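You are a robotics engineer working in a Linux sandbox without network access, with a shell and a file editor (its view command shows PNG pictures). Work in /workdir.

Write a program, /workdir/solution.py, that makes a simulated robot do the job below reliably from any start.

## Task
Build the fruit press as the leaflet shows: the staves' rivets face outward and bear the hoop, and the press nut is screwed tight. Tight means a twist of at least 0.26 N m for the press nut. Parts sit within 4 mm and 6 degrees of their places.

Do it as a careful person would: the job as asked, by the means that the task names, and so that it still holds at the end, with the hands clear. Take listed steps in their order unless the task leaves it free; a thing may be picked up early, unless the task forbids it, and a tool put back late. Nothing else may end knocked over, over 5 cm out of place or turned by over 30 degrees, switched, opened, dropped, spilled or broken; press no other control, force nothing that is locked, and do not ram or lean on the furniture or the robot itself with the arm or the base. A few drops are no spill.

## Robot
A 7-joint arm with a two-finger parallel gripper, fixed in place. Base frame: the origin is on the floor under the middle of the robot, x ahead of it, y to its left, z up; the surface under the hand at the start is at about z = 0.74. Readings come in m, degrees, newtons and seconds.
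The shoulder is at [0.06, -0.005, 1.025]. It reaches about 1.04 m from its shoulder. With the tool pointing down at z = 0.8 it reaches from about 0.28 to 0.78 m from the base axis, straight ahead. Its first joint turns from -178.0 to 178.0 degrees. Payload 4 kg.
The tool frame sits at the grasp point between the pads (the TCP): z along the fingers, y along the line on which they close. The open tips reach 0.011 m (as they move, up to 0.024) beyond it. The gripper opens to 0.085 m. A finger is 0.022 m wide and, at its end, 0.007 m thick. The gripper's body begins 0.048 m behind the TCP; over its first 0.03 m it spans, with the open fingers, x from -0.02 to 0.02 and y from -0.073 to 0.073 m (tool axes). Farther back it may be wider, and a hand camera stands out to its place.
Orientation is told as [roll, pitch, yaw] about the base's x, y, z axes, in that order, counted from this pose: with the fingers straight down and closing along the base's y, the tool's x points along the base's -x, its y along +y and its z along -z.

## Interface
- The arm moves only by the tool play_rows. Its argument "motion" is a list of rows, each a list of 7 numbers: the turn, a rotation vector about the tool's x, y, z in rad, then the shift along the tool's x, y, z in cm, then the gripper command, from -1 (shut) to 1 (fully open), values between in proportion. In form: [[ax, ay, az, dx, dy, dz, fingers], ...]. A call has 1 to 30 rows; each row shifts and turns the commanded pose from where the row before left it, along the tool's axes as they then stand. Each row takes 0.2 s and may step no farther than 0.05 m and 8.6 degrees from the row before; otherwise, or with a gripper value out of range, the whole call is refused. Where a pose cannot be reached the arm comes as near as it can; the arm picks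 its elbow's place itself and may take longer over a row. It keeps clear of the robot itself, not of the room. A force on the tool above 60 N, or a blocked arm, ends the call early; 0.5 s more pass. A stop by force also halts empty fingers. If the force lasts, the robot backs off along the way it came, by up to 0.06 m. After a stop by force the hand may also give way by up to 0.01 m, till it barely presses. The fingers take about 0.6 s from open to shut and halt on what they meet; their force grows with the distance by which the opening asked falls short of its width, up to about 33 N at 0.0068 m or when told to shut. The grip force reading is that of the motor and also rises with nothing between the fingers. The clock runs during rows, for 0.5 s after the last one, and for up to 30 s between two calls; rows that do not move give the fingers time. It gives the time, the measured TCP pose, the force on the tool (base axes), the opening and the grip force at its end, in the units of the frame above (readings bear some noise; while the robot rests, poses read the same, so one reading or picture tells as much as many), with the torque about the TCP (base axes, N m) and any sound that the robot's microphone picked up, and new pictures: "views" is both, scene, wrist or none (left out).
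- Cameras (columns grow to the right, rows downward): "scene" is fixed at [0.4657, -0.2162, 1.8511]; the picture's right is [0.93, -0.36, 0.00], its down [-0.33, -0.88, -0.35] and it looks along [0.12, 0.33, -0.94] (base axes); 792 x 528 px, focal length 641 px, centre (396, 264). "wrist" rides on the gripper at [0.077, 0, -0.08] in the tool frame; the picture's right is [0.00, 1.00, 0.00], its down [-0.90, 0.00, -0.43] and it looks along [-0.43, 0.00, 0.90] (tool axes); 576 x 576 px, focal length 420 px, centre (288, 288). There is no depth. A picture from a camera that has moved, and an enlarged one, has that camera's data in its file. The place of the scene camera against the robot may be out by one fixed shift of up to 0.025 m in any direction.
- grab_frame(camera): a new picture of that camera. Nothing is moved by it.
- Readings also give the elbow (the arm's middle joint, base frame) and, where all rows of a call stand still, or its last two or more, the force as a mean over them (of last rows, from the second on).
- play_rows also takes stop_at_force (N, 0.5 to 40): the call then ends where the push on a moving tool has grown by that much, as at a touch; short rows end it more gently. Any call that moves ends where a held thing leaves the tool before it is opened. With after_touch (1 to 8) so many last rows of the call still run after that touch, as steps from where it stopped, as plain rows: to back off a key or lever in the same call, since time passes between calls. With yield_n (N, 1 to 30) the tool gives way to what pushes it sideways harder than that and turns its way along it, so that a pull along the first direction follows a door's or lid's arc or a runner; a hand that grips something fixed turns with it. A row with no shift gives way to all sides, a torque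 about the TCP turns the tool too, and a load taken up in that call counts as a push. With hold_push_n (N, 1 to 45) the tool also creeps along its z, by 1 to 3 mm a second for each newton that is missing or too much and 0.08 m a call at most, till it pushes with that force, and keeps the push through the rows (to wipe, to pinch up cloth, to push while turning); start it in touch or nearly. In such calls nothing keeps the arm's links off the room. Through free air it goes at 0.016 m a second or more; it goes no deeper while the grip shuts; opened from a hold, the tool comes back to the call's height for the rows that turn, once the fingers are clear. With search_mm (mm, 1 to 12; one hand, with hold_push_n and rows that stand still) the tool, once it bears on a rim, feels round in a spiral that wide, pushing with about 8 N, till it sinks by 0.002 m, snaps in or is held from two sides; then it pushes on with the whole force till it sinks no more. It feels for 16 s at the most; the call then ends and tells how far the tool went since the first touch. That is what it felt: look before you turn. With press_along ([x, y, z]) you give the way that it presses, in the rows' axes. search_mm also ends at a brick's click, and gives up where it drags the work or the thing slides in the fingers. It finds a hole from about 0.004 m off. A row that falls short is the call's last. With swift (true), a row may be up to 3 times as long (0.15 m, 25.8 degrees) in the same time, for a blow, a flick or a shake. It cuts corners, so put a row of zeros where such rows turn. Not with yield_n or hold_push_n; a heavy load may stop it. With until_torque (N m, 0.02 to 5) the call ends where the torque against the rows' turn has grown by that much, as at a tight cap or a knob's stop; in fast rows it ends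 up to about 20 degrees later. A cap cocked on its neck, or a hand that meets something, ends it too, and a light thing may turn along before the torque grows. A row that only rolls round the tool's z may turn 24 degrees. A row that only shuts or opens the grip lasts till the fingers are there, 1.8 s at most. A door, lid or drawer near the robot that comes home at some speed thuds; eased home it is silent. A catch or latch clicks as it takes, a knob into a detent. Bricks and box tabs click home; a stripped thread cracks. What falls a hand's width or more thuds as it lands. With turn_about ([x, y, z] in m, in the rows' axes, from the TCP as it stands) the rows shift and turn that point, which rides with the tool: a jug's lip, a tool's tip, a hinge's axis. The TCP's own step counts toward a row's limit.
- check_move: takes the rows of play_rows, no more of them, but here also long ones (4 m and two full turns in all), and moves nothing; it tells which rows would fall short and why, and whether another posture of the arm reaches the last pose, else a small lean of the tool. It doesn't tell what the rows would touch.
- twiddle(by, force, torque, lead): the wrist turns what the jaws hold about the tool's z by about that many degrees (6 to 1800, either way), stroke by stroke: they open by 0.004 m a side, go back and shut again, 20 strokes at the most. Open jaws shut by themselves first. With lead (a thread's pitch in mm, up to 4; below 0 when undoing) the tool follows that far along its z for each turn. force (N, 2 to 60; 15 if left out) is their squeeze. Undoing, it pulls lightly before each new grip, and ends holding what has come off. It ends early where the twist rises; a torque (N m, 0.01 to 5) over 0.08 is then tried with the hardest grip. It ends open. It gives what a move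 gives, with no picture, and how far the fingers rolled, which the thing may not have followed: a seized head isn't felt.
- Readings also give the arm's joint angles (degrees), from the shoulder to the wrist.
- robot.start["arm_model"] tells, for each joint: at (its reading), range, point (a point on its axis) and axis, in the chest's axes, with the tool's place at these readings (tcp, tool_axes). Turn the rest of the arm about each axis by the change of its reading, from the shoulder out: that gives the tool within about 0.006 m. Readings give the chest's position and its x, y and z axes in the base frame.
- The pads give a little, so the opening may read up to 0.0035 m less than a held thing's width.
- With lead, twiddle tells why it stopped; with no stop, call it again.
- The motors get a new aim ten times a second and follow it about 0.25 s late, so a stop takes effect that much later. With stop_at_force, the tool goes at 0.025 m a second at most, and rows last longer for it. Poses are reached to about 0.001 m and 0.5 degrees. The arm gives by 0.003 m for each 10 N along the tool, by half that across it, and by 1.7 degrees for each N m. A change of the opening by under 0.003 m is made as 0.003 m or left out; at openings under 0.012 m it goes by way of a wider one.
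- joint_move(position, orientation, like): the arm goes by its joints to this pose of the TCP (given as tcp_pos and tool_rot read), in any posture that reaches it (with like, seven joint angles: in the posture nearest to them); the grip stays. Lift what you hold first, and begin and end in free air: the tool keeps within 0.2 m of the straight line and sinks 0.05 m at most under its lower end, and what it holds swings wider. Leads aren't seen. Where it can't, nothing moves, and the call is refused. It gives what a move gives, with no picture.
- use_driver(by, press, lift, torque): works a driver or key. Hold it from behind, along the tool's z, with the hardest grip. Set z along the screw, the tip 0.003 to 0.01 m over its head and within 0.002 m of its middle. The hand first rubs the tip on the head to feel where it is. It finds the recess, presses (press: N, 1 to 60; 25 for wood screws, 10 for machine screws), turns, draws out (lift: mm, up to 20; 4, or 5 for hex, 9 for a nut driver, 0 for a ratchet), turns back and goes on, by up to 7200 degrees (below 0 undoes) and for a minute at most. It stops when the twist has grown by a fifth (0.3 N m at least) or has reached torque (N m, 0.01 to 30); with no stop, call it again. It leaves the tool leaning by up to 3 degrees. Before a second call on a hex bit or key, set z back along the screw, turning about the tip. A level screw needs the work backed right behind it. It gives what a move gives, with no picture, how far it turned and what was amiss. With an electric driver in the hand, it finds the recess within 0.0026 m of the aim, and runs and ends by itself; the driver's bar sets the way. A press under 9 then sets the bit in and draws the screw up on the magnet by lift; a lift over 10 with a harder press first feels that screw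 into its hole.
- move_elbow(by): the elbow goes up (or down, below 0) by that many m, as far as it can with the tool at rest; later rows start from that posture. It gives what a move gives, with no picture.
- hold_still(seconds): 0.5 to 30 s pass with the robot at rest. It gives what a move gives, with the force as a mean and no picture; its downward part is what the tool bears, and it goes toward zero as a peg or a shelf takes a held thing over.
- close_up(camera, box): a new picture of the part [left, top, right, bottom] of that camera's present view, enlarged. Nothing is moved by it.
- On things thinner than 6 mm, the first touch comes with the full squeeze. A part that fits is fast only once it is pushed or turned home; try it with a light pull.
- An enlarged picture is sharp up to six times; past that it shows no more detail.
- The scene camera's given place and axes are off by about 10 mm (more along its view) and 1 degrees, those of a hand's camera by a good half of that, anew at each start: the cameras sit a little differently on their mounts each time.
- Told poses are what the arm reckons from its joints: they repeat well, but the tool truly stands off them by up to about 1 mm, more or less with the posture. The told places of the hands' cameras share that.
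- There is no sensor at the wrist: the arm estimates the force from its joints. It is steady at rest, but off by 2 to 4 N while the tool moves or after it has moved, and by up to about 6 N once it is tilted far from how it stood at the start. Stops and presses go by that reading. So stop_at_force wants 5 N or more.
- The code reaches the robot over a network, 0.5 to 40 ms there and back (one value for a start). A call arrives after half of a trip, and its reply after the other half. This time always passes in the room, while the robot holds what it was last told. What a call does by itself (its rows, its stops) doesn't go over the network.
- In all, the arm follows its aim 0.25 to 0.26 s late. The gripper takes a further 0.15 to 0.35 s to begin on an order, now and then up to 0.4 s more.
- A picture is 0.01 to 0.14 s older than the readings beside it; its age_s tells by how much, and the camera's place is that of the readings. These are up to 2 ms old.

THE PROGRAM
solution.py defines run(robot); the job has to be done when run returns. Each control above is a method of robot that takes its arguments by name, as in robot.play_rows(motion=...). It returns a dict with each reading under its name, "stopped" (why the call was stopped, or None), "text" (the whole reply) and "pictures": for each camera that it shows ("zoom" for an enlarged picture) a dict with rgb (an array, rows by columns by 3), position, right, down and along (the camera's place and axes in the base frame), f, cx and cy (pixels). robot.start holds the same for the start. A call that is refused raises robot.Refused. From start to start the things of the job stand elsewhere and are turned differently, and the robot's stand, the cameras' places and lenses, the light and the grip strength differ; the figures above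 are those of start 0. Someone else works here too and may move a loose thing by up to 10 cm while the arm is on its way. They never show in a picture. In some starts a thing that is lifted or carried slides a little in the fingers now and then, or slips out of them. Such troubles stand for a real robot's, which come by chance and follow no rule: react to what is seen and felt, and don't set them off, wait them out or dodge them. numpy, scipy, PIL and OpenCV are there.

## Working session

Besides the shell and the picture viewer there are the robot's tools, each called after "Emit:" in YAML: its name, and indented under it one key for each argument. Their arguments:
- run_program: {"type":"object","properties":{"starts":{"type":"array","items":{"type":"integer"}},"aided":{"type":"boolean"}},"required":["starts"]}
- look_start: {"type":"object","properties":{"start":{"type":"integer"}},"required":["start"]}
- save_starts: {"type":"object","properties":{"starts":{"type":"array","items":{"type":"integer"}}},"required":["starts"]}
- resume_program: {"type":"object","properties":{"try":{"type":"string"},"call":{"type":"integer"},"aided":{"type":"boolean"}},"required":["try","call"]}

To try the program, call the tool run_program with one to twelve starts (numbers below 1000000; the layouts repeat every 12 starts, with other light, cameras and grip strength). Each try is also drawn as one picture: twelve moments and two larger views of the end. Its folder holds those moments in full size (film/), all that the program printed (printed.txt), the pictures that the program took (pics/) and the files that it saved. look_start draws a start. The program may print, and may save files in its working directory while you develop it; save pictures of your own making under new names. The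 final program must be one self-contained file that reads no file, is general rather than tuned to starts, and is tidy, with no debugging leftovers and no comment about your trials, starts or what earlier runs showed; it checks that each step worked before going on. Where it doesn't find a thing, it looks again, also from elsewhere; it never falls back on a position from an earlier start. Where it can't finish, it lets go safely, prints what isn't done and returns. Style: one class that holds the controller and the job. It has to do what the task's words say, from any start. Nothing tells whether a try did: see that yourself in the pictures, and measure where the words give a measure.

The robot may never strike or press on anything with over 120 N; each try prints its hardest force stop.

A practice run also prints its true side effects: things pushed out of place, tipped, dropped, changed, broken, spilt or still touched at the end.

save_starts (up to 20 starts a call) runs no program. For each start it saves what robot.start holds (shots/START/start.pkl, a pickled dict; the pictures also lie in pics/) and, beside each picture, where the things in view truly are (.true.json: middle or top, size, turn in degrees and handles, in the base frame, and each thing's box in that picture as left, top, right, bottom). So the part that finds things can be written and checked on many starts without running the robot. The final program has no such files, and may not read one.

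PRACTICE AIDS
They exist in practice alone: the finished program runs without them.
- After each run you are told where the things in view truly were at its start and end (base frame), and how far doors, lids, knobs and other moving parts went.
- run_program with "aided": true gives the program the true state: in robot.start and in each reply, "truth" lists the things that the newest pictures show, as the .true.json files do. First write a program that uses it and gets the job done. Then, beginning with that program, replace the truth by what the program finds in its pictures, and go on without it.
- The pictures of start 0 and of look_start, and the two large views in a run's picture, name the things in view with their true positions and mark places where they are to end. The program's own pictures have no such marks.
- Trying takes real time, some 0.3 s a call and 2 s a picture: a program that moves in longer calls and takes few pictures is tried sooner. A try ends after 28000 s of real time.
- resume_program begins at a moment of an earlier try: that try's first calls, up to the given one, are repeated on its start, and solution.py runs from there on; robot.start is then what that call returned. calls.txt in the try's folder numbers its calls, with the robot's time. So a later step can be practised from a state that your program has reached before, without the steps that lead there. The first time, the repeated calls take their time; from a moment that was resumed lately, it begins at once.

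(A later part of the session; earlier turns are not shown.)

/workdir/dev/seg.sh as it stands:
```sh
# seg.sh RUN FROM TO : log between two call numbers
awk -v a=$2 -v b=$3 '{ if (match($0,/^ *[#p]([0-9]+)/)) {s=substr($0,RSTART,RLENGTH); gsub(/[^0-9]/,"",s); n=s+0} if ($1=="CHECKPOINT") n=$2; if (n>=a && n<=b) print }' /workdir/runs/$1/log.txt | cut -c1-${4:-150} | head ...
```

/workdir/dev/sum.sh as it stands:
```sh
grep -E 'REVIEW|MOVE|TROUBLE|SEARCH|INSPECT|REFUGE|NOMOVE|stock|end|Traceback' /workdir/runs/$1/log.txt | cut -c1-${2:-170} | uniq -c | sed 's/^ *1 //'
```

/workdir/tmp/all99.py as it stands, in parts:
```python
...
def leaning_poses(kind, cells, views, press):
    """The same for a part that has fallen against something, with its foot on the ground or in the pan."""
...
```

```bash
cd /workdir
for s in 79 80 81 82 84 85; do echo == $s; sh dev/sum.sh 039_start$s 170 | grep -v "^MOVE.*firm\|^INSPECT" | cut -c1-170 | head -14; done
```

```text
== 79
  stock s77 22 views; new [('plate', 0.79, [183, -133, -41], 1, 0), ('block', 0.79, [61, -179, -44], 1, 0), ('drain', 0.78, [-315, -50, -15], 1, 0), ('thrus', 0.76, [329,
TROUBLE 583 RuntimeError('the stave is not where it was')
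SEARCH stave 0 [-220.0, -80.0, -49.1]
  stock s601 6 views; new [('stave', 0.83, [-221, -80, -49], 0, 0)] lacking {}
REVIEW [('dr', 0.72, 1, 0.0, 0.9, 0.4), ('st', 0.66, 1, 7.5, 0.5, 0.4), ('st', 0.61, 1, 8.2, 0.2, 0.6), ('st', 0.53, 1, 10.0, 0.3, 0.3), ('st', 0.57, 1, 5.5, 1.0, 1.3), (
REVIEW [('pl', 0.8, 1, 0.0, 1.0, 2.1), ('bl', 0.81, 1, 0.0, 1.0, 0.6), ('dr', 0.64, 1, 0.0, 0.7, 0.3), ('th', 0.8, 1, 0.0, 0.4, 0.1), ('st', 0.65, 1, 9.5, 0.5, 0.9), ('st
CHECKPOINT 1281 end clock 1835.2 real 1944 cpu 143 rss 566 {'play': 1451, 'hold': 161, 'grab': 133, 'clos': 3}
== 80
  stock s104 21 views; new [('block', 0.72, [27, -181, -44], 1, 0), ('thrus', 0.71, [510, -82, -64], 1, 0), ('stave', 0.69, [-208, 138, -48], 0, 0), ('plate', 0.69, [190,
MOVE stave>flat rough c3.0 w32 g7 l20/20 sure False to [-520.0, -60.0, -54.5] from [-338.2, 210.5, -57.5]
SEARCH stave 0 [-520.0, -60.0, -57.5]
  stock s660 6 views; new [('stave', 0.63, [-516, -57, -60], 0, 0)] lacking {}
MOVE push [-24.6, 22.0, -0.0] l20 from [-175.2, 188.8, -58.6]
SEARCH stave 0 [-198.3, 198.9, -64.5]
  stock s787 6 views; new [('stave', 0.72, [-191, 194, -65], 1, 0)] lacking {}
REVIEW [('st', 0.58, 1, 5.9, 0.5, 1.1), ('st', 0.7, 1, 4.0, 0.8, 1.1), ('st', 0.64, 1, 9.0, 0.4, 1.6), ('st', 0.59, 1, 5.6, 0.6, 1.3), ('st', 0.64, 1, 9.3, 0.7, 0.4), ('d
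TROUBLE 938 RuntimeError('the block is not where it was')
SEARCH block 0 [-201.1, -180.3, -42.1]
  stock s956 6 views; new [('block', 0.75, [-198, -177, -43], 1, 0)] lacking {}
REVIEW [('bl', 0.8, 1, 0.0, 1.3, 0.6), ('th', 0.79, 1, 0.0, 1.1, 0.6), ('st', 0.56, 1, 5.9, 0.7, 1.1), ('pl', 0.76, 1, 0.0, 1.4, 3.0), ('st', 0.61, 1, 4.0, 1.4, 1.3), ('s
CHECKPOINT 1262 end clock 1873.0 real 2102 cpu 167 rss 561 {'play': 1404, 'hold': 165, 'grab': 128, 'clos': 4}
== 81
  stock s80 22 views; new [('stave', 0.76, [-158, -3, -37], 1, 0), ('plate', 0.72, [190, -80, -41], 1, 0), ('thrus', 0.71, [308, -181, -56], 1, 0), ('block', 0.71, [-162,
TROUBLE 305 RuntimeError('the stave is not where it was')
SEARCH stave 0 [-273.2, -44.4, -48.0]
  stock s323 6 views; new [('stave', 0.81, [-272, -43, -49], 0, 0)] lacking {}
MOVE stave>flat rough c2.9 w36 g7 l0/0 sure False to [-240.0, -80.0, -44.8] from [-47.6, 146.8, -47.4]
SEARCH stave 0 [-240.0, -80.0, -47.8]
  stock s934 6 views; new [('stave', 0.79, [-241, -84, -49], 0, 0)] lacking {}
MOVE stave>flat rough c3.2 w46 g7 l20/20 sure False to [-240.0, -80.0, -37.5] from [-439.3, 148.1, -52.2]
SEARCH stave 0 [-240.0, -80.0, -40.5]
  stock s1078 6 views; new [('stave', 0.84, [-239, -80, -49], 0, 0)] lacking {}
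REVIEW [('st', 0.58, 1, 6.0, 0.6, 1.0), ('dr', 0.74, 1, 0.0, 0.4, 0.3), ('st', 0.6, 1, 7.4, 1.1, 0.9), ('st', 0.6, 1, 8.6, 0.4, 0.5), ('st', 0.59, 1, 8.6, 0.3, 0.2), ('st
REVIEW [('st', 0.62, 1, 6.0, 1.0, 0.6), ('pl', 0.81, 1, 0.0, 1.2, 2.7), ('th', 0.82, 1, 0.0, 0.5, 0.4), ('bl', 0.81, 1, 0.0, 1.3, 1.2), ('dr', 0.6, 1, 0.0, 0.6, 0.1), ('s
CHECKPOINT 1573 end clock 2270.8 real 2314 cpu 196 rss 578 {'play': 1663, 'hold': 201, 'grab': 151, 'clos': 3}
== 82
  stock s77 22 views; new [('block', 0.77, [-445, 32, -43], 1, 0), ('block', 0.75, [-304, -132, -39], 1, 0), ('stave', 0.75, [-160, -178, -13], 1, 0), ('stave', 0.71, [-2
MOVE stave>flat rough c4.2 w36 g4 l20/20 sure False to [-200.0, -80.0, -46.1] from [-232.5, 145.7, -48.1]
SEARCH stave 0 [-200.0, -80.0, -49.1]
  stock s772 6 views; new [('stave', 0.82, [-200, -72, -49], 0, 0)] lacking {}
REVIEW [('st', 0.71, 1, 6.8, 0.8, 0.2), ('st', 0.67, 1, 8.3, 0.5, 0.7), ('st', 0.61, 1, 8.2, 0.8, 0.6), ('st', 0.59, 1, 7.3, 0.4, 0.7), ('dr', 0.81, 1, 0.0, 0.7, 0.5), ('
REVIEW [('bl', 0.79, 1, 0.0, 1.0, 0.2), ('bl', 0.86, 1, 0.0, 1.4, 0.6), ('st', 0.71, 1, 6.8, 0.7, 0.8), ('st', 0.68, 1, 9.7, 0.7, 0.7), ('st', 0.64, 1, 8.2, 0.8, 0.4), ('
CHECKPOINT 1217 end clock 1800.5 real 1826 cpu 153 rss 576 {'play': 1388, 'hold': 157, 'grab': 118, 'clos': 3}
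== 84
  stock s78 22 views; new [('thrus', 0.76, [506, -118, -64], 1, 0), ('stave', 0.72, [-368, -112, -43], 0, 0), ('plate', 0.71, [197, -105, -41], 1, 0), ('block', 0.71, [-1
TROUBLE 532 RuntimeError('the stave is not where it was')
SEARCH stave 0 [-520.0, -20.0, -60.1]
  stock s550 6 views; new [('stave', 0.66, [-521, -20, -60], 0, 0)] lacking {}
TROUBLE 637 RuntimeError('the stave is not where it was')
SEARCH stave 0 [-520.0, -20.0, -60.1]
  stock s655 6 views; new [('stave', 0.67, [-520, -19, -60], 0, 0)] lacking {}
MOVE stave>flat rough c3.0 w42 g7 l0/0 sure False to [-520.0, -20.0, -51.9] from [-368.3, -111.6, -43.3]
SEARCH stave 0 [-520.0, -20.0, -54.9]
  stock s877 6 views; new [('stave', 0.77, [-521, -18, -54], 1, 0)] lacking {}
MOVE push [41.2, 30.1, -0.0] l20 from [-313.0, 129.9, -48.6]
SEARCH stave 0 [-273.2, 144.6, -49.1]
  stock s960 6 views; new [('stave', 0.79, [-280, 147, -49], 0, 0)] lacking {}
REVIEW [('st', 0.67, 1, 3.0, 0.6, 0.8), ('st', 0.56, 1, 6.6, 0.7, 0.3), ('dr', 0.71, 1, 0.0, 0.6, 0.0), ('st', 0.68, 1, 7.0, 1.0, 0.5), ('st', 0.61, 1, 9.7, 0.6, 1.1), ('
== 85
  stock s79 22 views; new [('drain', 0.75, [-362, -132, -15], 1, 0), ('plate', 0.72, [257, -129, -41], 1, 0), ('thrus', 0.68, [381, -148, -53], 1, 0), ('stave', 0.68, [-1
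MOVE push [-1.4, 75.0, -0.0] l20 from [-81.2, 176.5, -57.7]
SEARCH stave 0 [-84.0, 215.8, -60.1]
  stock s961 6 views; new [('stave', 0.7, [-72, 189, -58], 0, 0)] lacking {}
REVIEW [('dr', 0.74, 1, 0.0, 0.5, 0.5), ('st', 0.58, 1, 7.7, 0.6, 2.0), ('st', 0.58, 1, 7.4, 0.8, 0.5), ('st', 0.7, 1, 8.3, 0.8, 0.9), ('st', 0.67, 1, 7.9, 0.8, 0.6), ('s
TROUBLE 1165 RuntimeError('the hoop has slipped out of the fingers')
SEARCH hoop 0 [215.4, 68.1, -8.0]
  stock s1183 6 views; new [('hoop', 0.64, [220, 90, -50], 1, 0)] lacking {}
REVIEW [('dr', 0.72, 1, 0.0, 0.7, 0.4), ('st', 0.6, 1, 9.9, 0.8, 1.0), ('st', 0.63, 1, 7.9, 0.6, 0.2), ('st', 0.68, 1, 8.3, 0.7, 0.4), ('st', 0.66, 1, 9.9, 0.5, 0.8), ('s
REVIEW [('dr', 0.57, 1, 0.0, 0.9, 0.2), ('pl', 0.76, 1, 0.0, 1.0, 2.6), ('th', 0.8, 1, 0.0, 0.2, 0.7), ('st', 0.64, 1, 9.9, 1.5, 1.0), ('bl', 0.81, 1, 0.0, 0.8, 1.2), ('s
CHECKPOINT 1559 end clock 2301.4 real 2549 cpu 210 rss 584 {'play': 1760, 'hold': 206, 'grab': 180, 'clos': 3}
```

Emit:
run_program:
  starts: [86,87,88,89,90,95]

```text
start 86: the program ran to its end; ended at 2177 s after 1528 calls; force stops 0; side effects: none; picture: runs/040_start86/film.png
truly, at the start (base frame, m): press stave middle [0.429, 0.363, 0.755], turned 92.0 degrees; press stave middle [0.462, 0.482, 0.795], turned -25.0 degrees; press stave middle [0.48, 0.427, 0.757], turned 89.0 degrees; press stave middle [0.774, 0.19, 0.761], turned -134.0 degrees; press stave middle [0.392, 0.452, 0.755], turned 178.0 degrees; press stave middle [0.756, 0.154, 0.754], turned -45.0 degrees; press stave middle [0.74, 0.397, 0.752], turned 147.0 degrees; press stave middle [0.458, 0.323, 0.757], turned -97.0 degrees; press stave middle [0.549, 0.186, 0.757], turned -172.0 degrees; press stave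 middle [0.801, 0.321, 0.746], turned 88.0 degrees; pressing block middle [0.471, 0.259, 0.769], turned -167.0 degrees; pressing block middle [0.378, 0.053, 0.751], turned -135.0 degrees; drain tube middle [0.633, 0.435, 0.793], turned 64.0 degrees; press hoop middle [0.651, -0.228, 0.76], turned -77.0 degrees; pressing plate middle [0.455, -0.205, 0.767], turned -146.0 degrees; thrust disc middle [0.479, -0.472, 0.746], turned -100.0 degrees
truly, at the end (base frame, m): press stave middle [0.6, -0.022, 0.842], turned 18.0 degrees; press stave middle [0.6, 0.101, 0.842], turned 162.0 degrees; press stave middle [0.56, -0.022, 0.842], turned -18.0 degrees; press stave middle [0.633, 0.002, 0.842], turned 54.0 degrees; press stave middle [0.515, 0.04, 0.842], turned -90.0 degrees; press stave middle [0.645, 0.04, 0.842], turned 90.0 degrees; press stave middle [0.56, 0.101, 0.842], turned -162.0 degrees; press stave middle [0.527, 0.002, 0.842], turned -54.0 degrees; press stave middle [0.528, 0.078, 0.842], turned -127.0 degrees; press stave middle [0.632, 0.078, 0.842], turned 127.0 degrees; pressing block middle [0.549, 0.041, 0.902], turned -89.0 degrees; pressing block middle [0.613, 0.04, 0.902], turned -90.0 degrees; press hoop middle [0.58, 0.039, 0.88], turned -90.0 degrees; pressing plate middle [0.581, 0.041, 0.888], turned -90.0 degrees; thrust disc middle [0.581, 0.04, 0.926], turned -40.0 degrees; brass washer middle [0.58, 0.039, 0.933], turned 169.0 degrees
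Setback: the stave is not where it was
Setback: the stave is not where it was
Setback: the fingers did not close on the thrust disc as they should
The press is built and its nut is tight.

start 87: the program ran to its end; ended at 2081 s after 1437 calls; force stops 0; side effects: none; picture: runs/040_start87/film.png
truly, at the start (base frame, m): press stave middle [0.323, 0.366, 0.757], turned -156.0 degrees; press stave middle [0.198, 0.66, 0.795], turned -126.0 degrees; press stave middle [0.319, 0.448, 0.757], turned -121.0 degrees; press stave middle [0.51, 0.521, 0.757], turned -126.0 degrees; press stave middle [0.123, 0.52, 0.754], turned -4.0 degrees; press stave middle [0.199, 0.426, 0.757], turned -151.0 degrees; press stave middle [0.44, 0.44, 0.757], turned -136.0 degrees; press stave middle [0.565, 0.526, 0.795], turned 128.0 degrees; press stave middle [0.256, 0.688, 0.795], turned -140.0 degrees; press stave middle [0.273, 0.609, 0.756], turned 67.0 degrees; pressing block middle [0.407, 0.68, 0.758], turned -26.0 degrees; pressing block middle [0.279, 0.322, 0.769], turned 127.0 degrees; drain tube middle [0.422, 0.583, 0.793], turned 166.0 degrees; press hoop middle [0.745, 0.186, 0.76], turned -45.0 degrees; pressing plate middle [0.601, 0.106, 0.767], turned -45.0 degrees; thrust disc middle [0.858, 0.049, 0.757], turned 174.0 degrees
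truly, at the end (base frame, m): press stave middle [0.478, 0.251, 0.842], turned -45.0 degrees; press stave middle [0.587, 0.307, 0.842], turned 99.0 degrees; press stave middle [0.466, 0.326, 0.842], turned -117.0 degrees; press stave middle [0.569, 0.342, 0.842], turned 135.0 degrees; press stave middle [0.494, 0.354, 0.842], turned -153.0 degrees; press stave middle [0.513, 0.233, 0.842], turned -9.0 degrees; press stave middle [0.581, 0.267, 0.842], turned 63.0 degrees; press stave middle [0.534, 0.361, 0.842], turned 171.0 degrees; press stave middle [0.553, 0.239, 0.842], turned 27.0 degrees; press stave middle [0.46, 0.287, 0.842], turned -81.0 degrees; pressing block middle [0.501, 0.273, 0.902], turned -45.0 degrees; pressing block middle [0.545, 0.319, 0.902], turned 135.0 degrees; drain tube middle [0.524, 0.297, 0.829], turned 160.0 degrees; press hoop middle [0.524, 0.296, 0.88], turned 135.0 degrees; pressing plate middle [0.524, 0.297, 0.888], turned -44.0 degrees; thrust disc middle [0.523, 0.297, 0.926], turned -135.0 degrees
Setback: the drain tube has slipped out of the fingers
Setback: the stave has slipped out of the fingers
The press is built and its nut is tight.

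start 88: the program ran to its end; ended at 2276 s after 1552 calls; force stops 0; side effects: none; picture: runs/040_start88/film.png
truly, at the start (base frame, m): press stave middle [0.616, 0.302, 0.757], turned 1.0 degrees; press stave middle [0.581, 0.12, 0.773], turned 106.0 degrees; press stave middle [0.509, 0.099, 0.762], turned 173.0 degrees; press stave middle [0.509, 0.226, 0.757], turned -112.0 degrees; press stave middle [0.71, 0.391, 0.795], turned 10.0 degrees; press stave middle [0.417, 0.331, 0.752], turned -46.0 degrees; press stave middle [0.428, 0.128, 0.752], turned -101.0 degrees; press stave middle [0.658, 0.345, 0.784], turned -98.0 degrees; press stave middle [0.395, 0.183, 0.795], turned -130.0 degrees; press stave middle [0.438, 0.238, 0.757], turned 167.0 degrees; pressing block middle [0.72, 0.343, 0.769], turned -2.0 degrees; pressing block middle [0.393, -0.106, 0.758], turned -85.0 degrees; drain tube middle [0.604, 0.403, 0.782], turned 159.0 degrees; press hoop middle [0.707, -0.276, 0.76], turned -89.0 degrees; pressing plate middle [0.5, -0.25, 0.767], turned -90.0 degrees; thrust disc middle [0.508, -0.571, 0.746], turned 146.0 degrees
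truly, at the end (base frame, m): press stave middle [0.632, -0.098, 0.842], turned 54.0 degrees; press stave middle [0.6, 0.001, 0.842], turned 162.0 degrees; press stave middle [0.632, -0.022, 0.842], turned 126.0 degrees; press stave middle [0.528, -0.098, 0.842], turned -54.0 degrees; press stave middle [0.528, -0.022, 0.842], turned -126.0 degrees; press stave middle [0.515, -0.06, 0.842], turned -90.0 degrees; press stave middle [0.56, -0.121, 0.842], turned -18.0 degrees; press stave middle [0.56, 0.001, 0.842], turned -162.0 degrees; press stave middle [0.6, -0.122, 0.842], turned 18.0 degrees; press stave middle [0.645, -0.06, 0.842], turned 90.0 degrees; pressing block middle [0.548, -0.06, 0.902], turned -90.0 degrees; pressing block middle [0.612, -0.059, 0.902], turned -90.0 degrees; press hoop middle [0.58, -0.06, 0.88], turned -90.0 degrees; pressing plate middle [0.58, -0.06, 0.888], turned -90.0 degrees; thrust disc middle [0.579, -0.059, 0.926], turned -151.0 degrees; brass washer middle [0.58, -0.06, 0.933], turned 35.0 degrees
Setback: the fingers did not close on the stave as they should
The press is built and its nut is tight.

start 89: the program ran to its end; ended at 1894 s after 1257 calls; force stops 0; side effects: none; picture: runs/040_start89/film.png
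truly, at the start (base frame, m): press stave middle [0.697, -0.043, 0.757], turned -87.0 degrees; press stave middle [0.631, -0.131, 0.757], turned 118.0 degrees; press stave middle [0.72, -0.296, 0.757], turned -58.0 degrees; press stave middle [0.807, -0.249, 0.754], turned -163.0 degrees; press stave middle [0.792, 0.031, 0.748], turned 41.0 degrees; press stave middle [0.755, -0.143, 0.766], turned 151.0 degrees; press stave middle [0.808, -0.113, 0.772], turned 174.0 degrees; press stave middle [0.853, -0.292, 0.752], turned 159.0 degrees; press stave middle [0.742, -0.021, 0.806], turned -11.0 degrees; press stave middle [0.56, -0.095, 0.757], turned 89.0 degrees; pressing block middle [0.588, -0.052, 0.769], turned 134.0 degrees; pressing block middle [0.647, 0.024, 0.769], turned 57.0 degrees; drain tube middle [0.481, -0.066, 0.782], turned -32.0 degrees; press hoop middle [0.413, -0.573, 0.76], turned 65.0 degrees; pressing plate middle [0.279, -0.358, 0.767], turned -39.0 degrees; thrust disc middle [0.148, -0.407, 0.752], turned -174.0 degrees
truly, at the end (base frame, m): press stave middle [0.574, -0.321, 0.842], turned 81.0 degrees; press stave middle [0.452, -0.34, 0.842], turned -63.0 degrees; press stave middle [0.464, -0.266, 0.842], turned -135.0 degrees; press stave middle [0.52, -0.375, 0.842], turned 9.0 degrees; press stave middle [0.556, -0.357, 0.842], turned 45.0 degrees; press stave middle [0.5, -0.247, 0.842], turned -170.0 degrees; press stave middle [0.539, -0.254, 0.842], turned 153.0 degrees; press stave middle [0.567, -0.282, 0.842], turned 117.0 degrees; press stave middle [0.446, -0.301, 0.842], turned -99.0 degrees; press stave middle [0.48, -0.369, 0.842], turned -27.0 degrees; pressing block middle [0.487, -0.287, 0.902], turned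 -135.0 degrees; pressing block middle [0.532, -0.334, 0.902], turned -135.0 degrees; press hoop middle [0.51, -0.312, 0.88], turned 45.0 degrees; pressing plate middle [0.51, -0.311, 0.888], turned 45.0 degrees; thrust disc middle [0.509, -0.311, 0.926], turned 8.0 degrees; brass washer middle [0.509, -0.312, 0.933], turned -23.0 degrees
Setback: the stave is not where it was
Setback: the stave does not go in
Setback: the stave is not where it was
The press is built and its nut is tight.

start 90: the program ran to its end; ended at 1946 s after 1315 calls; force stops 0; side effects: none; picture: runs/040_start90/film.png
truly, at the start (base frame, m): press stave middle [0.813, -0.107, 0.746], turned 139.0 degrees; press stave middle [0.626, -0.185, 0.757], turned -47.0 degrees; press stave middle [0.359, -0.143, 0.752], turned 48.0 degrees; press stave middle [0.527, -0.294, 0.757], turned -61.0 degrees; press stave middle [0.443, -0.503, 0.756], turned -123.0 degrees; press stave middle [0.528, -0.07, 0.757], turned -2.0 degrees; press stave middle [0.485, -0.173, 0.757], turned -85.0 degrees; press stave middle [0.672, 0.08, 0.747], turned -31.0 degrees; press stave middle [0.607, -0.401, 0.795], turned 60.0 degrees; press stave middle [0.42, -0.242, 0.766], turned 7.0 degrees; pressing block middle [0.713, -0.318, 0.751], turned 18.0 degrees; pressing block middle [0.437, -0.114, 0.769], turned 85.0 degrees; drain tube middle [0.722, -0.052, 0.753], turned 131.0 degrees; press hoop middle [0.257, -0.603, 0.76], turned -135.0 degrees; pressing plate middle [-0.036, -0.645, 0.762], turned 44.0 degrees; thrust disc middle [0.035, -0.469, 0.754], turned 165.0 degrees
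truly, at the end (base frame, m): press stave middle [0.322, -0.336, 0.842], turned -135.0 degrees; press stave middle [0.432, -0.392, 0.842], turned 81.0 degrees; press stave middle [0.414, -0.427, 0.842], turned 45.0 degrees; press stave middle [0.31, -0.411, 0.842], turned -63.0 degrees; press stave middle [0.338, -0.439, 0.842], turned -28.0 degrees; press stave middle [0.426, -0.353, 0.842], turned 117.0 degrees; press stave middle [0.304, -0.372, 0.842], turned -99.0 degrees; press stave middle [0.397, -0.324, 0.842], turned 153.0 degrees; press stave middle [0.357, -0.318, 0.842], turned -171.0 degrees; press stave middle [0.378, -0.446, 0.842], turned 9.0 degrees; pressing block middle [0.391, -0.404, 0.902], turned 45.0 degrees; pressing block middle [0.345, -0.36, 0.902], turned 46.0 degrees; drain tube middle [0.368, -0.381, 0.829], turned -122.0 degrees; press hoop middle [0.368, -0.382, 0.88], turned -135.0 degrees; pressing plate middle [0.369, -0.382, 0.888], turned 46.0 degrees; thrust disc middle [0.368, -0.383, 0.926], turned -18.0 degrees
The press is built and its nut is tight.

start 95: the program ran to its end; ended at 2054 s after 1428 calls; force stops 0; side effects: none; picture: runs/040_start95/film.png
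truly, at the start (base frame, m): press stave middle [0.315, 0.441, 0.763], turned -60.0 degrees; press stave middle [0.388, 0.622, 0.795], turned 25.0 degrees; press stave middle [0.148, 0.524, 0.757], turned 59.0 degrees; press stave middle [0.286, 0.711, 0.751], turned 115.0 degrees; press stave middle [0.562, 0.459, 0.795], turned 116.0 degrees; press stave middle [0.385, 0.558, 0.757], turned -161.0 degrees; press stave middle [0.324, 0.695, 0.795], turned 55.0 degrees; press stave middle [0.174, 0.369, 0.757], turned 48.0 degrees; press stave middle [0.461, 0.532, 0.751], turned -177.0 degrees; press stave middle [0.119, 0.734, 0.795], turned -26.0 degrees; pressing block middle [0.043, 0.436, 0.751], turned 115.0 degrees; pressing block middle [-0.008, 0.581, 0.769], turned -113.0 degrees; drain tube middle [0.345, 0.615, 0.793], turned -106.0 degrees; press hoop middle [0.603, 0.257, 0.76], turned -45.0 degrees; pressing plate middle [0.429, 0.165, 0.767], turned -126.0 degrees; thrust disc middle [0.474, 0.061, 0.757], turned 44.0 degrees
truly, at the end (base frame, m): press stave middle [0.393, 0.432, 0.842], turned 171.0 degrees; press stave middle [0.371, 0.304, 0.842], turned -9.0 degrees; press stave middle [0.44, 0.339, 0.842], turned 63.0 degrees; press stave middle [0.446, 0.378, 0.842], turned 99.0 degrees; press stave middle [0.428, 0.414, 0.842], turned 135.0 degrees; press stave middle [0.336, 0.322, 0.842], turned -45.0 degrees; press stave middle [0.411, 0.31, 0.842], turned 27.0 degrees; press stave middle [0.318, 0.358, 0.842], turned -81.0 degrees; press stave middle [0.353, 0.426, 0.842], turned -153.0 degrees; press stave middle [0.324, 0.397, 0.842], turned -117.0 degrees; pressing block middle [0.406, 0.39, 0.902], turned -46.0 degrees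; pressing block middle [0.359, 0.346, 0.902], turned -47.0 degrees; drain tube middle [0.382, 0.368, 0.829], turned 12.0 degrees; press hoop middle [0.381, 0.368, 0.88], turned 135.0 degrees; pressing plate middle [0.383, 0.368, 0.888], turned -46.0 degrees; thrust disc middle [0.383, 0.368, 0.926], turned -3.0 degrees
Setback: the fingers did not close on the hoop as they should
The press is built and its nut is tight.
```

```bash
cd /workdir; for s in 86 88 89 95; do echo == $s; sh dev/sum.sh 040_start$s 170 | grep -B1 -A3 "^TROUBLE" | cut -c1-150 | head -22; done
```

```text
== 86
MOVE stave>rack firm c1.7 w9 g7 l15/15 sure False to [-217.0, 5.0, -3.0] from [-218.0, 95.5, -3.1]
TROUBLE 678 RuntimeError('the stave is not where it was')
SEARCH stave 0 [-217.0, 5.0, -3.0]
  stock s696 6 views; new [('stave', 0.71, [-217, 6, -3], 1, 0)] lacking {}
MOVE stave>press firm c1.4 w9 g7 l15/15 sure True to [58.5, -19.0, 33.0] from [-216.8, 5.9, -3.4]
MOVE stave>flat firm c3.6 w30 g7 l45/45 sure True to [320.0, -80.0, -50.5] from [-148.9, 192.9, -51.0]
TROUBLE 727 RuntimeError('the stave is not where it was')
SEARCH stave 0 [-148.9, 192.9, -51.0]
  stock s745 6 views; new [('stave', 0.68, [-138, 211, -59], 1, 0)] lacking {}
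MOVE stave>flat firm c2.8 w30 g7 l15/19 sure False to [160.0, -60.0, -46.1] from [-356.2, 160.2, -53.8]
--
MOVE thrust disc>press firm c1.5 w58 g7 l14/15 sure True to [-0.0, 0.0, 117.0] from [511.6, -100.6, -63.6]
TROUBLE 1262 RuntimeError('the fingers did not close on the thrust disc as they should')
SEARCH thrust disc 0 [511.5, -100.7, -63.6]
  stock s1280 6 views; new [('thrus', 0.79, [578, -149, -63], 1, 0)] lacking {}
MOVE thrust disc>press firm c1.5 w58 g7 l14/15 sure True to [-0.0, 0.0, 117.0] from [578.3, -149.1, -63.5]
== 88
MOVE stave>flat firm c2.5 w30 g7 l15/0 sure True to [300.0, -60.0, -50.5] from [-159.1, -70.5, -48.9]
TROUBLE 685 RuntimeError('the fingers did not close on the stave as they should')
SEARCH stave 0 [-159.1, -70.4, -49.4]
  stock s703 6 views; new [('stave', 0.81, [-157, -64, -53], 1, 0)] lacking {}
MOVE stave>flat firm c2.1 w30 g7 l1/0 sure True to [300.0, -60.0, -50.5] from [-157.3, -64.5, -53.1]
== 89
MOVE stave>flat firm c2.4 w30 g7 l32/49 sure False to [240.0, -20.0, -46.1] from [-253.8, 166.8, -51.4]
TROUBLE 473 RuntimeError('the stave is not where it was')
SEARCH stave 0 [240.0, -20.0, -49.1]
  stock s491 6 views; new [('stave', 0.83, [238, -19, -49], 0, 0)] lacking {}
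MOVE stave>rack firm c2.4 w30 g7 l26/60 sure False to [-161.0, 95.0, -3.0] from [237.9, -19.3, -48.5]
--
MOVE stave>rack firm c2.5 w30 g7 l26/60 sure False to [-161.0, 95.0, -3.0] from [240.7, -19.7, -49.1]
TROUBLE 597 RuntimeError('the stave does not go in')
REFUGE flat [240.0, -20.0, -46.1]
TROUBLE 608 RuntimeError('the stave is not where it was')
SEARCH stave 0 [240.0, -20.0, -49.1]
  stock s626 6 views; new [('stave', 0.81, [236, -19, -49], 0, 0)] lacking {}
MOVE stave>rack firm c2.5 w30 g7 l26/60 sure False to [-161.0, 95.0, -3.0] from [236.4, -18.7, -48.7]
== 95
MOVE hoop>press firm c2.4 w12 g7 l15/15 sure True to [0.0, 0.0, 70.5] from [234.4, 78.2, -48.0]
TROUBLE 1007 RuntimeError('the fingers did not close on the hoop as they should')
SEARCH hoop 0 [234.7, 78.1, -48.2]
  stock s1025 6 views; new [('hoop', 0.65, [299, 54, -49], 1, 0)] lacking {}
MOVE hoop>press firm c2.5 w12 g7 l15/15 sure True to [0.0, 0.0, 70.5] from [298.6, 53.7, -49.4]
```

```bash
cd /workdir && sh dev/seg.sh 040_start89 491 600 150 200 | grep -v "^   #\|bring 6[0-9]\|bring 3[0-9]\." | head -60; sh dev/sum.sh 040_start89 150 | sed -n '/TROUBLE 473/,/TROUBLE 608/p' | head -3; sh dev/sum.sh 040_start89 150 | sed -n '/TROUBLE 608/,$p' | head -9
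```

```text
CHECKPOINT 491  clock 688.0 real 902 cpu 108 rss 562 {'play': 479, 'hold': 64, 'grab': 55, 'clos': 3}
MOVE stave>rack firm c2.4 w30 g7 l26/60 sure False to [-161.0, 95.0, -3.0] from [237.9, -19.3, -48.5]
  p494 confirm stave credit 0.84 [0.0, 0.0, -0.0] [0.0, -0.0, -0.1] [ 0. -5. -5.  0.]
  p503 hold credit 0.79 [-0.1, 0.2, -0.1] [-0.7, 0.0, 0.5]
  bring 23.0 -> [0.1, 0.3, -0.0] [-0.0, -0.3, 22.8]
  p509 hold credit 0.80 [-0.1, -0.2, -0.1] [-0.6, -0.1, 0.7]
  p509 sight [-0.3, 0.2, 0.0]
  bring 20.5 -> [0.4, -0.2, 0.4] [-0.3, 0.2, 20.3]
  bring 18.0 -> [-0.1, 0.1, -0.0] [0.5, -0.3, 18.1]
  bring 7.0 -> [-0.1, -0.1, -0.1] [-0.6, 0.4, 7.5]
  bring 4.0 -> [-0.1, 0.1, -0.0] [-0.1, 0.2, 3.9]
  bring -7.0 -> [-0.1, 0.1, -0.1] [0.1, -0.0, -1.9]
  p519 confirm stave credit 0.70 [-0.0, -0.1, -0.1] [-0.1, -0.1, -0.1] [ 0. -5. -5.  0.]
CHECKPOINT 519  clock 731.6 real 943 cpu 108 rss 562 {'play': 513, 'hold': 68, 'grab': 57, 'clos': 3}
INSPECT [ 0. -5. -5.  0.] [-160.8, 95.0, -3.1]
  p522 confirm stave credit 0.68 [-0.1, 0.1, -0.1] [-0.3, 0.7, 0.0] [ 1.3 -5.  -5.   0. ]
  p525 confirm stave credit 0.61 [0.0, -0.1, 0.3] [-0.2, 0.0, 0.0] [ 2.7 -5.  -5.   0. ]
CHECKPOINT 525  clock 738.3 real 948 cpu 109 rss 562 {'play': 515, 'hold': 69, 'grab': 58, 'clos': 3}
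MOVE stave>press firm c1.6 w9 g7 l15/15 sure True to [36.1, 49.8, 33.0] from [-161.0, 94.1, -3.0]
  p528 confirm stave credit 0.61 [0.0, -0.0, -0.3] [-0.1, -0.1, 0.0] [ 2.7 -5.  -5.   0. ]
  p537 hold credit 0.85 [-0.1, -0.1, -0.0] [0.5, 0.2, -0.3]
  bring 44.0 -> [-0.1, 0.1, 0.1] [0.7, 0.1, 43.5]
  bring 29.0 -> [-0.1, 0.1, -0.4] [-0.5, -0.5, 29.3]
  p543 hold credit 0.92 [-0.2, -0.2, -0.1] [0.8, 0.1, -1.0]
  p543 sight [0.1, 0.2, -0.1]
  bring 26.5 -> [0.1, 0.1, 0.2] [0.2, 0.0, 26.5]
  bring 24.0 -> [0.1, 0.1, 0.2] [-0.3, 0.1, 23.9]
  bring 13.0 -> [-0.2, 0.1, -0.3] [0.6, 0.3, 12.5]
  bring 4.0 -> [0.1, -0.2, 0.2] [-0.3, 0.1, 4.4]
  bring -7.0 -> [0.1, -0.3, 0.2] [0.4, -0.4, 2.1]
  p553 confirm stave credit 0.57 [-0.0, -0.0, 0.1] [-0.0, 0.0, 0.1] [ 2.7 -5.  -5.  -1.8]
CHECKPOINT 553  clock 771.8 real 994 cpu 115 rss 562 {'play': 548, 'hold': 74, 'grab': 61, 'clos': 3}
MOVE stave>flat firm c3.7 w30 g7 l50/41 sure False to [240.0, -20.0, -46.1] from [-442.0, -42.4, -57.1]
  p556 confirm stave credit 0.68 [0.1, -0.2, 0.0] [0.1, -0.0, -0.8] [ 0. -5. -5.  0.]
  p565 hold credit 0.79 [0.1, 0.0, -0.1] [-0.1, -0.0, -0.3]
  bring 6.0 -> [0.4, 0.3, -0.4] [0.3, 0.5, 5.6]
  bring -7.0 -> [-0.4, -0.1, -0.4] [-0.2, -0.3, 1.6]
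  p573 confirm stave credit 0.58 [0.0, -0.1, -0.2] [-0.3, -0.7, 0.0] [ 0. -5. -5.  0.]
CHECKPOINT 573  clock 806.4 real 1022 cpu 118 rss 562 {'play': 569, 'hold': 76, 'grab': 62, 'clos': 3}
MOVE stave>rack firm c2.5 w30 g7 l26/60 sure False to [-161.0, 95.0, -3.0] from [240.7, -19.7, -49.1]
  p576 confirm stave credit 0.45 [0.1, -0.1, 0.4] [-0.2, -0.3, -0.0] [ 0. -5. -5.  0.]
  p585 hold credit 0.70 [-0.0, -9.4, -0.0] [-11.5, -0.0, 4.0]
  bring 23.0 -> [0.1, -0.3, 0.2] [0.5, 0.2, 22.6]
  p591 hold credit 0.77 [0.0, 0.7, 0.1] [0.3, -0.2, 0.5]
  p591 sight [-0.2, 0.3, -0.0]
  bring 20.5 -> [-0.2, 0.2, -0.2] [-0.2, 0.1, 20.6]
  bring 18.0 -> [0.3, 0.1, 0.3] [-0.3, -0.0, 17.5]
  bring 7.0 -> [0.3, 0.0, -0.2] [-0.2, 0.1, 7.2]
  bring 4.0 -> [-0.5, -0.2, -0.3] [0.1, -0.2, 4.4]
  bring -7.0 -> [-0.3, 0.2, 0.2] [-0.0, -0.2, -7.8]
  bring 0.0 -> [0.5, -0.3, 0.2] [-0.7, 1.2, 1.4]
TROUBLE 597 RuntimeError('the stave does not go in')
CHECKPOINT 597  clock 845.1 real 1055 cpu 119 rss 562 {'play': 597, 'hold': 78, 'grab': 64, 'clos': 3}
REFUGE flat [240.0, -20.0, -46.1]
  p600 hold credit 0.85 [0.0, 0.1, 0.0] [10.3, -0.0, -4.4]
TROUBLE 473 RuntimeError('the stave is not where it was')
SEARCH stave 0 [240.0, -20.0, -49.1]
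  stock s491 6 views; new [('stave', 0.83, [238, -19, -49], 0, 0)] lacking {}
TROUBLE 608 RuntimeError('the stave is not where it was')
SEARCH stave 0 [240.0, -20.0, -49.1]
  stock s626 6 views; new [('stave', 0.81, [236, -19, -49], 0, 0)] lacking {}
MOVE stave>rack firm c2.5 w30 g7 l26/60 sure False to [-161.0, 95.0, -3.0] from [236.4, -18.7, -48.7]
INSPECT [ 0. -5. -5.  0.] [-160.5, 95.3, -3.1]
MOVE stave>press firm c1.6 w9 g7 l15/15 sure True to [-0.0, 61.5, 33.0] from [-160.9, 94.7, -3.0]
MOVE stave>flat firm c5.9 w7 g7 l40/0 sure True to [260.0, -40.0, -50.5] from [-293.1, 56.3, -43.3]
MOVE stave>rack firm c3.4 w30 g7 l30/60 sure True to [-161.0, 95.0, -3.0] from [260.6, -40.8, -53.5]
MOVE stave>press firm c1.8 w9 g7 l15/15 sure True to [-36.1, -49.8, 33.0] from [-161.0, 95.2, -3.1]
```

Emit:
run_program:
  starts: [1200,1201,1202,1203,1204,1205]

```text
start 1200: the program ran to its end; ended at 1955 s after 1376 calls; force stops 0; side effects: none; picture: runs/041_start1200/film.png
truly, at the start (base frame, m): press stave middle [0.38, 0.145, 0.755], turned 70.0 degrees; press stave middle [0.533, 0.336, 0.769], turned 134.0 degrees; press stave middle [0.453, 0.525, 0.752], turned 63.0 degrees; press stave middle [0.257, 0.338, 0.763], turned 43.0 degrees; press stave middle [0.636, 0.329, 0.757], turned -140.0 degrees; press stave middle [0.472, 0.445, 0.772], turned 147.0 degrees; press stave middle [0.307, 0.501, 0.795], turned -160.0 degrees; press stave middle [0.26, 0.408, 0.756], turned 89.0 degrees; press stave middle [0.287, 0.238, 0.752], turned -101.0 degrees; press stave middle [0.465, 0.468, 0.757], turned 51.0 degrees; pressing block middle [0.352, 0.363, 0.769], turned -37.0 degrees; pressing block middle [0.4, 0.216, 0.769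], turned -45.0 degrees; drain tube middle [0.612, 0.409, 0.782], turned 68.0 degrees; press hoop middle [0.815, 0.044, 0.76], turned -45.0 degrees; pressing plate middle [0.659, -0.058, 0.767], turned -59.0 degrees; thrust disc middle [0.868, -0.286, 0.746], turned -64.0 degrees
truly, at the end (base frame, m): press stave middle [0.64, 0.202, 0.842], turned 135.0 degrees; press stave middle [0.623, 0.098, 0.842], turned 27.0 degrees; press stave middle [0.53, 0.146, 0.842], turned -81.0 degrees; press stave middle [0.565, 0.213, 0.842], turned -153.0 degrees; press stave middle [0.658, 0.165, 0.842], turned 99.0 degrees; press stave middle [0.549, 0.11, 0.842], turned -45.0 degrees; press stave middle [0.537, 0.185, 0.842], turned -117.0 degrees; press stave middle [0.605, 0.22, 0.842], turned 171.0 degrees; press stave middle [0.584, 0.092, 0.842], turned -9.0 degrees; press stave middle [0.652, 0.126, 0.842], turned 63.0 degrees; pressing block middle [0.571, 0.134, 0.902], turned -48.0 degrees; pressing block middle [0.618, 0.178, 0.902], turned -47.0 degrees; drain tube middle [0.595, 0.156, 0.829], turned 55.0 degrees; press hoop middle [0.594, 0.157, 0.88], turned -45.0 degrees; pressing plate middle [0.595, 0.155, 0.888], turned -47.0 degrees; thrust disc middle [0.594, 0.155, 0.926], turned -115.0 degrees
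Setback: the stave is not where it was
Setback: the stave is not where it was
The press is built and its nut is tight.

start 1201: the program ran to its end; ended at 2164 s after 1538 calls; force stops 0; side effects: none; picture: runs/041_start1201/film.png
truly, at the start (base frame, m): press stave middle [0.423, 0.339, 0.757], turned -120.0 degrees; press stave middle [0.541, 0.492, 0.757], turned 42.0 degrees; press stave middle [0.491, 0.392, 0.757], turned -143.0 degrees; press stave middle [0.337, 0.311, 0.757], turned 169.0 degrees; press stave middle [0.66, 0.408, 0.748], turned 46.0 degrees; press stave middle [0.324, 0.585, 0.795], turned 13.0 degrees; press stave middle [0.465, 0.58, 0.757], turned -153.0 degrees; press stave middle [0.397, 0.633, 0.752], turned 131.0 degrees; press stave middle [0.481, 0.46, 0.774], turned -86.0 degrees; press stave middle [0.401, 0.251, 0.757], turned 142.0 degrees; pressing block middle [0.203, 0.482, 0.764], turned 165.0 degrees; pressing block middle [0.285, 0.322, 0.769], turned -130.0 degrees; drain tube middle [0.245, 0.389, 0.793], turned -60.0 degrees; press hoop middle [0.837, 0.139, 0.76], turned 117.0 degrees; pressing plate middle [0.684, -0.047, 0.767], turned -9.0 degrees; thrust disc middle [0.759, -0.148, 0.757], turned 151.0 degrees
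truly, at the end (base frame, m): press stave middle [0.652, 0.197, 0.842], turned 63.0 degrees; press stave middle [0.565, 0.284, 0.842], turned -153.0 degrees; press stave middle [0.537, 0.256, 0.842], turned -117.0 degrees; press stave middle [0.584, 0.163, 0.842], turned -9.0 degrees; press stave middle [0.659, 0.236, 0.842], turned 99.0 degrees; press stave middle [0.53, 0.216, 0.842], turned -81.0 degrees; press stave middle [0.624, 0.169, 0.842], turned 27.0 degrees; press stave middle [0.549, 0.181, 0.842], turned -44.0 degrees; press stave middle [0.64, 0.272, 0.842], turned 135.0 degrees; pressing block middle [0.617, 0.249, 0.902], turned 135.0 degrees; pressing block middle [0.572, 0.203, 0.902], turned -45.0 degrees; drain tube middle [0.595, 0.226, 0.829], turned -171.0 degrees; press hoop middle [0.595, 0.227, 0.88], turned 135.0 degrees; pressing plate middle [0.594, 0.226, 0.888], turned -45.0 degrees; thrust disc middle [0.595, 0.227, 0.926], turned -77.0 degrees; brass washer middle [0.595, 0.226, 0.933], turned -45.0 degrees
The press is built and its nut is tight.

start 1202: the program ran to its end; ended at 2133 s after 1447 calls; force stops 0; side effects: none; picture: runs/041_start1202/film.png
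truly, at the start (base frame, m): press stave middle [0.429, 0.363, 0.755], turned 92.0 degrees; press stave middle [0.462, 0.482, 0.795], turned -25.0 degrees; press stave middle [0.48, 0.427, 0.757], turned 89.0 degrees; press stave middle [0.774, 0.19, 0.761], turned -134.0 degrees; press stave middle [0.392, 0.452, 0.755], turned 178.0 degrees; press stave middle [0.756, 0.154, 0.754], turned -45.0 degrees; press stave middle [0.74, 0.397, 0.752], turned 147.0 degrees; press stave middle [0.458, 0.323, 0.757], turned -97.0 degrees; press stave middle [0.549, 0.186, 0.757], turned -172.0 degrees; press stave middle [0.801, 0.321, 0.746], turned 88.0 degrees; pressing block middle [0.471, 0.259, 0.769], turned -167.0 degrees; pressing block middle [0.378, 0.053, 0.751], turned -135.0 degrees; drain tube middle [0.633, 0.435, 0.793], turned 64.0 degrees; press hoop middle [0.651, -0.228, 0.76], turned -77.0 degrees; pressing plate middle [0.455, -0.205, 0.767], turned -146.0 degrees; thrust disc middle [0.479, -0.472, 0.746], turned -100.0 degrees
truly, at the end (base frame, m): press stave middle [0.6, -0.022, 0.842], turned 18.0 degrees; press stave middle [0.528, 0.078, 0.842], turned -126.0 degrees; press stave middle [0.516, 0.04, 0.842], turned -90.0 degrees; press stave middle [0.633, 0.078, 0.842], turned 126.0 degrees; press stave middle [0.633, 0.002, 0.842], turned 54.0 degrees; press stave middle [0.645, 0.04, 0.842], turned 90.0 degrees; press stave middle [0.561, 0.102, 0.842], turned -162.0 degrees; press stave middle [0.528, 0.002, 0.842], turned -54.0 degrees; press stave middle [0.6, 0.102, 0.842], turned 162.0 degrees; press stave middle [0.56, -0.021, 0.842], turned -18.0 degrees; pressing block middle [0.549, 0.04, 0.902], turned -91.0 degrees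; pressing block middle [0.613, 0.04, 0.902], turned 89.0 degrees; press hoop middle [0.581, 0.04, 0.88], turned -90.0 degrees; pressing plate middle [0.581, 0.04, 0.888], turned -91.0 degrees; thrust disc middle [0.58, 0.04, 0.926], turned 165.0 degrees; brass washer middle [0.58, 0.041, 0.933], turned -25.0 degrees
Setback: the stave is not where it was
The press is built and its nut is tight.

start 1203: the program ran to its end; ended at 2061 s after 1403 calls; force stops 0; side effects: none; picture: runs/041_start1203/film.png
truly, at the start (base frame, m): press stave middle [0.323, 0.366, 0.757], turned -156.0 degrees; press stave middle [0.198, 0.66, 0.795], turned -126.0 degrees; press stave middle [0.319, 0.448, 0.757], turned -121.0 degrees; press stave middle [0.51, 0.521, 0.757], turned -126.0 degrees; press stave middle [0.122, 0.52, 0.754], turned -4.0 degrees; press stave middle [0.199, 0.426, 0.757], turned -151.0 degrees; press stave middle [0.44, 0.44, 0.757], turned -136.0 degrees; press stave middle [0.565, 0.526, 0.795], turned 128.0 degrees; press stave middle [0.255, 0.688, 0.795], turned -140.0 degrees; press stave middle [0.273, 0.609, 0.756], turned 67.0 degrees; pressing block middle [0.407, 0.68, 0.758], turned -26.0 degrees; pressing block middle [0.279, 0.322, 0.769], turned 127.0 degrees; drain tube middle [0.421, 0.583, 0.793], turned 167.0 degrees; press hoop middle [0.745, 0.186, 0.76], turned -45.0 degrees; pressing plate middle [0.601, 0.106, 0.767], turned -45.0 degrees; thrust disc middle [0.858, 0.049, 0.757], turned 174.0 degrees
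truly, at the end (base frame, m): press stave middle [0.478, 0.251, 0.842], turned -45.0 degrees; press stave middle [0.553, 0.24, 0.842], turned 27.0 degrees; press stave middle [0.46, 0.287, 0.842], turned -82.0 degrees; press stave middle [0.513, 0.233, 0.842], turned -9.0 degrees; press stave middle [0.581, 0.267, 0.842], turned 63.0 degrees; press stave middle [0.569, 0.343, 0.842], turned 135.0 degrees; press stave middle [0.466, 0.326, 0.842], turned -117.0 degrees; press stave middle [0.588, 0.307, 0.842], turned 99.0 degrees; press stave middle [0.494, 0.355, 0.842], turned -153.0 degrees; press stave middle [0.534, 0.361, 0.842], turned 171.0 degrees; pressing block middle [0.546, 0.32, 0.902], turned -45.0 degrees; pressing block middle [0.501, 0.275, 0.902], turned 135.0 degrees; drain tube middle [0.524, 0.297, 0.829], turned 136.0 degrees; press hoop middle [0.524, 0.297, 0.88], turned -45.0 degrees; pressing plate middle [0.524, 0.297, 0.888], turned -45.0 degrees; thrust disc middle [0.524, 0.297, 0.926], turned -95.0 degrees
Setback: the hoop has slipped out of the fingers
The press is built and its nut is tight.

start 1204: the program ran to its end; ended at 7282 s after 4286 calls; force stops 0; side effects: none; picture: runs/041_start1204/film.png
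truly, at the start (base frame, m): press stave middle [0.616, 0.302, 0.757], turned 1.0 degrees; press stave middle [0.581, 0.12, 0.773], turned 106.0 degrees; press stave middle [0.509, 0.099, 0.762], turned 173.0 degrees; press stave middle [0.509, 0.226, 0.757], turned -112.0 degrees; press stave middle [0.71, 0.391, 0.795], turned 10.0 degrees; press stave middle [0.417, 0.331, 0.752], turned -46.0 degrees; press stave middle [0.428, 0.128, 0.752], turned -101.0 degrees; press stave middle [0.658, 0.345, 0.784], turned -98.0 degrees; press stave middle [0.395, 0.183, 0.795], turned -130.0 degrees; press stave middle [0.438, 0.238, 0.757], turned 167.0 degrees; pressing block middle [0.72, 0.343, 0.769], turned -2.0 degrees; pressing block middle [0.393, -0.106, 0.758], turned -85.0 degrees; drain tube middle [0.604, 0.403, 0.782], turned 159.0 degrees; press hoop middle [0.707, -0.276, 0.76], turned -89.0 degrees; pressing plate middle [0.5, -0.25, 0.767], turned -90.0 degrees; thrust disc middle [0.508, -0.571, 0.746], turned 146.0 degrees
truly, at the end (base frame, m): press stave middle [0.616, 0.302, 0.757], turned 1.0 degrees; press stave middle [0.533, -0.375, 0.757], turned -91.0 degrees; press stave middle [0.516, -0.06, 0.842], turned -90.0 degrees; press stave middle [0.6, -0.121, 0.842], turned 18.0 degrees; press stave middle [0.528, -0.022, 0.842], turned -126.0 degrees; press stave middle [0.644, -0.06, 0.842], turned 90.0 degrees; press stave middle [0.498, 0.161, 0.766], turned -30.0 degrees; press stave middle [0.56, 0.001, 0.842], turned -162.0 degrees; press stave middle [0.528, -0.098, 0.842], turned -54.0 degrees; press stave middle [0.6, 0.001, 0.842], turned 162.0 degrees; pressing block middle [0.72, 0.343, 0.769], turned -2.0 degrees; pressing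 block middle [0.393, -0.106, 0.758], turned -85.0 degrees; drain tube middle [0.58, -0.06, 0.829], turned -35.0 degrees; press hoop middle [0.707, -0.276, 0.76], turned -89.0 degrees; pressing plate middle [0.5, -0.25, 0.767], turned -90.0 degrees; thrust disc middle [0.508, -0.571, 0.746], turned 146.0 degrees
Setback: the stave has slipped out of the fingers
Setback: the stave does not go in
Setback: the stave does not go in
Setback: the stave does not go in
Setback: the stave does not go in
Setback: the stave does not go in
Setback: the stave has slid too far in the fingers
Setback: the stave does not go in
Setback: the stave does not go in
Setback: the stave has slipped out of the fingers
Setback: the fingers did not close on the stave as they should
Setback: the stave is not where it was
Setback: the stave is not where it was
Setback: the fingers did not close on the stave as they should
Setback: the stave is not where it was
Setback: the stave is not where it was
Setback: the stave is not where it was
Setback: the stave is not where it was
Setback: the stave is not where it was
Setback: the stave is not where it was
Setback: the stave is not where it was
Setback: the fingers did not close on the stave as they should
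Setback: the stave is not where it was
Setback: the stave is not where it was
Setback: the fingers did not close on the stave as they should
Setback: the stave has slipped out of the fingers
Setback: the stave has slipped out of the fingers
Setback: the stave is not where it was
Not done: stave not in place, hoop not in place, plate not in place, block not in place, thrust disc not in place, washer not in place, press nut not in place, press nut not tight

start 1205: the program ran to its end; ended at 1878 s after 1292 calls; force stops 0; side effects: none; picture: runs/041_start1205/film.png
truly, at the start (base frame, m): press stave middle [0.697, -0.043, 0.757], turned -87.0 degrees; press stave middle [0.631, -0.131, 0.757], turned 118.0 degrees; press stave middle [0.72, -0.296, 0.757], turned -58.0 degrees; press stave middle [0.807, -0.249, 0.754], turned -163.0 degrees; press stave middle [0.792, 0.031, 0.748], turned 41.0 degrees; press stave middle [0.755, -0.143, 0.766], turned 151.0 degrees; press stave middle [0.808, -0.113, 0.772], turned 174.0 degrees; press stave middle [0.853, -0.292, 0.752], turned 159.0 degrees; press stave middle [0.742, -0.021, 0.806], turned -11.0 degrees; press stave middle [0.56, -0.095, 0.757], turned 89.0 degrees; pressing block middle [0.588, -0.052, 0.769], turned 134.0 degrees; pressing block middle [0.647, 0.024, 0.769], turned 57.0 degrees; drain tube middle [0.481, -0.066, 0.782], turned -32.0 degrees; press hoop middle [0.413, -0.573, 0.76], turned 65.0 degrees; pressing plate middle [0.279, -0.358, 0.767], turned -39.0 degrees; thrust disc middle [0.148, -0.407, 0.752], turned -174.0 degrees
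truly, at the end (base frame, m): press stave middle [0.52, -0.375, 0.842], turned 9.0 degrees; press stave middle [0.464, -0.265, 0.842], turned -135.0 degrees; press stave middle [0.445, -0.301, 0.842], turned -99.0 degrees; press stave middle [0.48, -0.369, 0.842], turned -27.0 degrees; press stave middle [0.555, -0.357, 0.842], turned 45.0 degrees; press stave middle [0.499, -0.247, 0.842], turned -171.0 degrees; press stave middle [0.539, -0.254, 0.842], turned 152.0 degrees; press stave middle [0.567, -0.282, 0.842], turned 117.0 degrees; press stave middle [0.451, -0.34, 0.842], turned -63.0 degrees; press stave middle [0.573, -0.322, 0.842], turned 81.0 degrees; pressing block middle [0.531, -0.335, 0.902], turned -137.0 degrees; pressing block middle [0.487, -0.287, 0.902], turned 42.0 degrees; press hoop middle [0.509, -0.312, 0.88], turned 45.0 degrees; pressing plate middle [0.509, -0.311, 0.888], turned 43.0 degrees; thrust disc middle [0.509, -0.311, 0.926], turned 16.0 degrees; brass washer middle [0.509, -0.31, 0.933], turned 100.0 degrees
Setback: the stave is not where it was
The press is built and its nut is tight.
```

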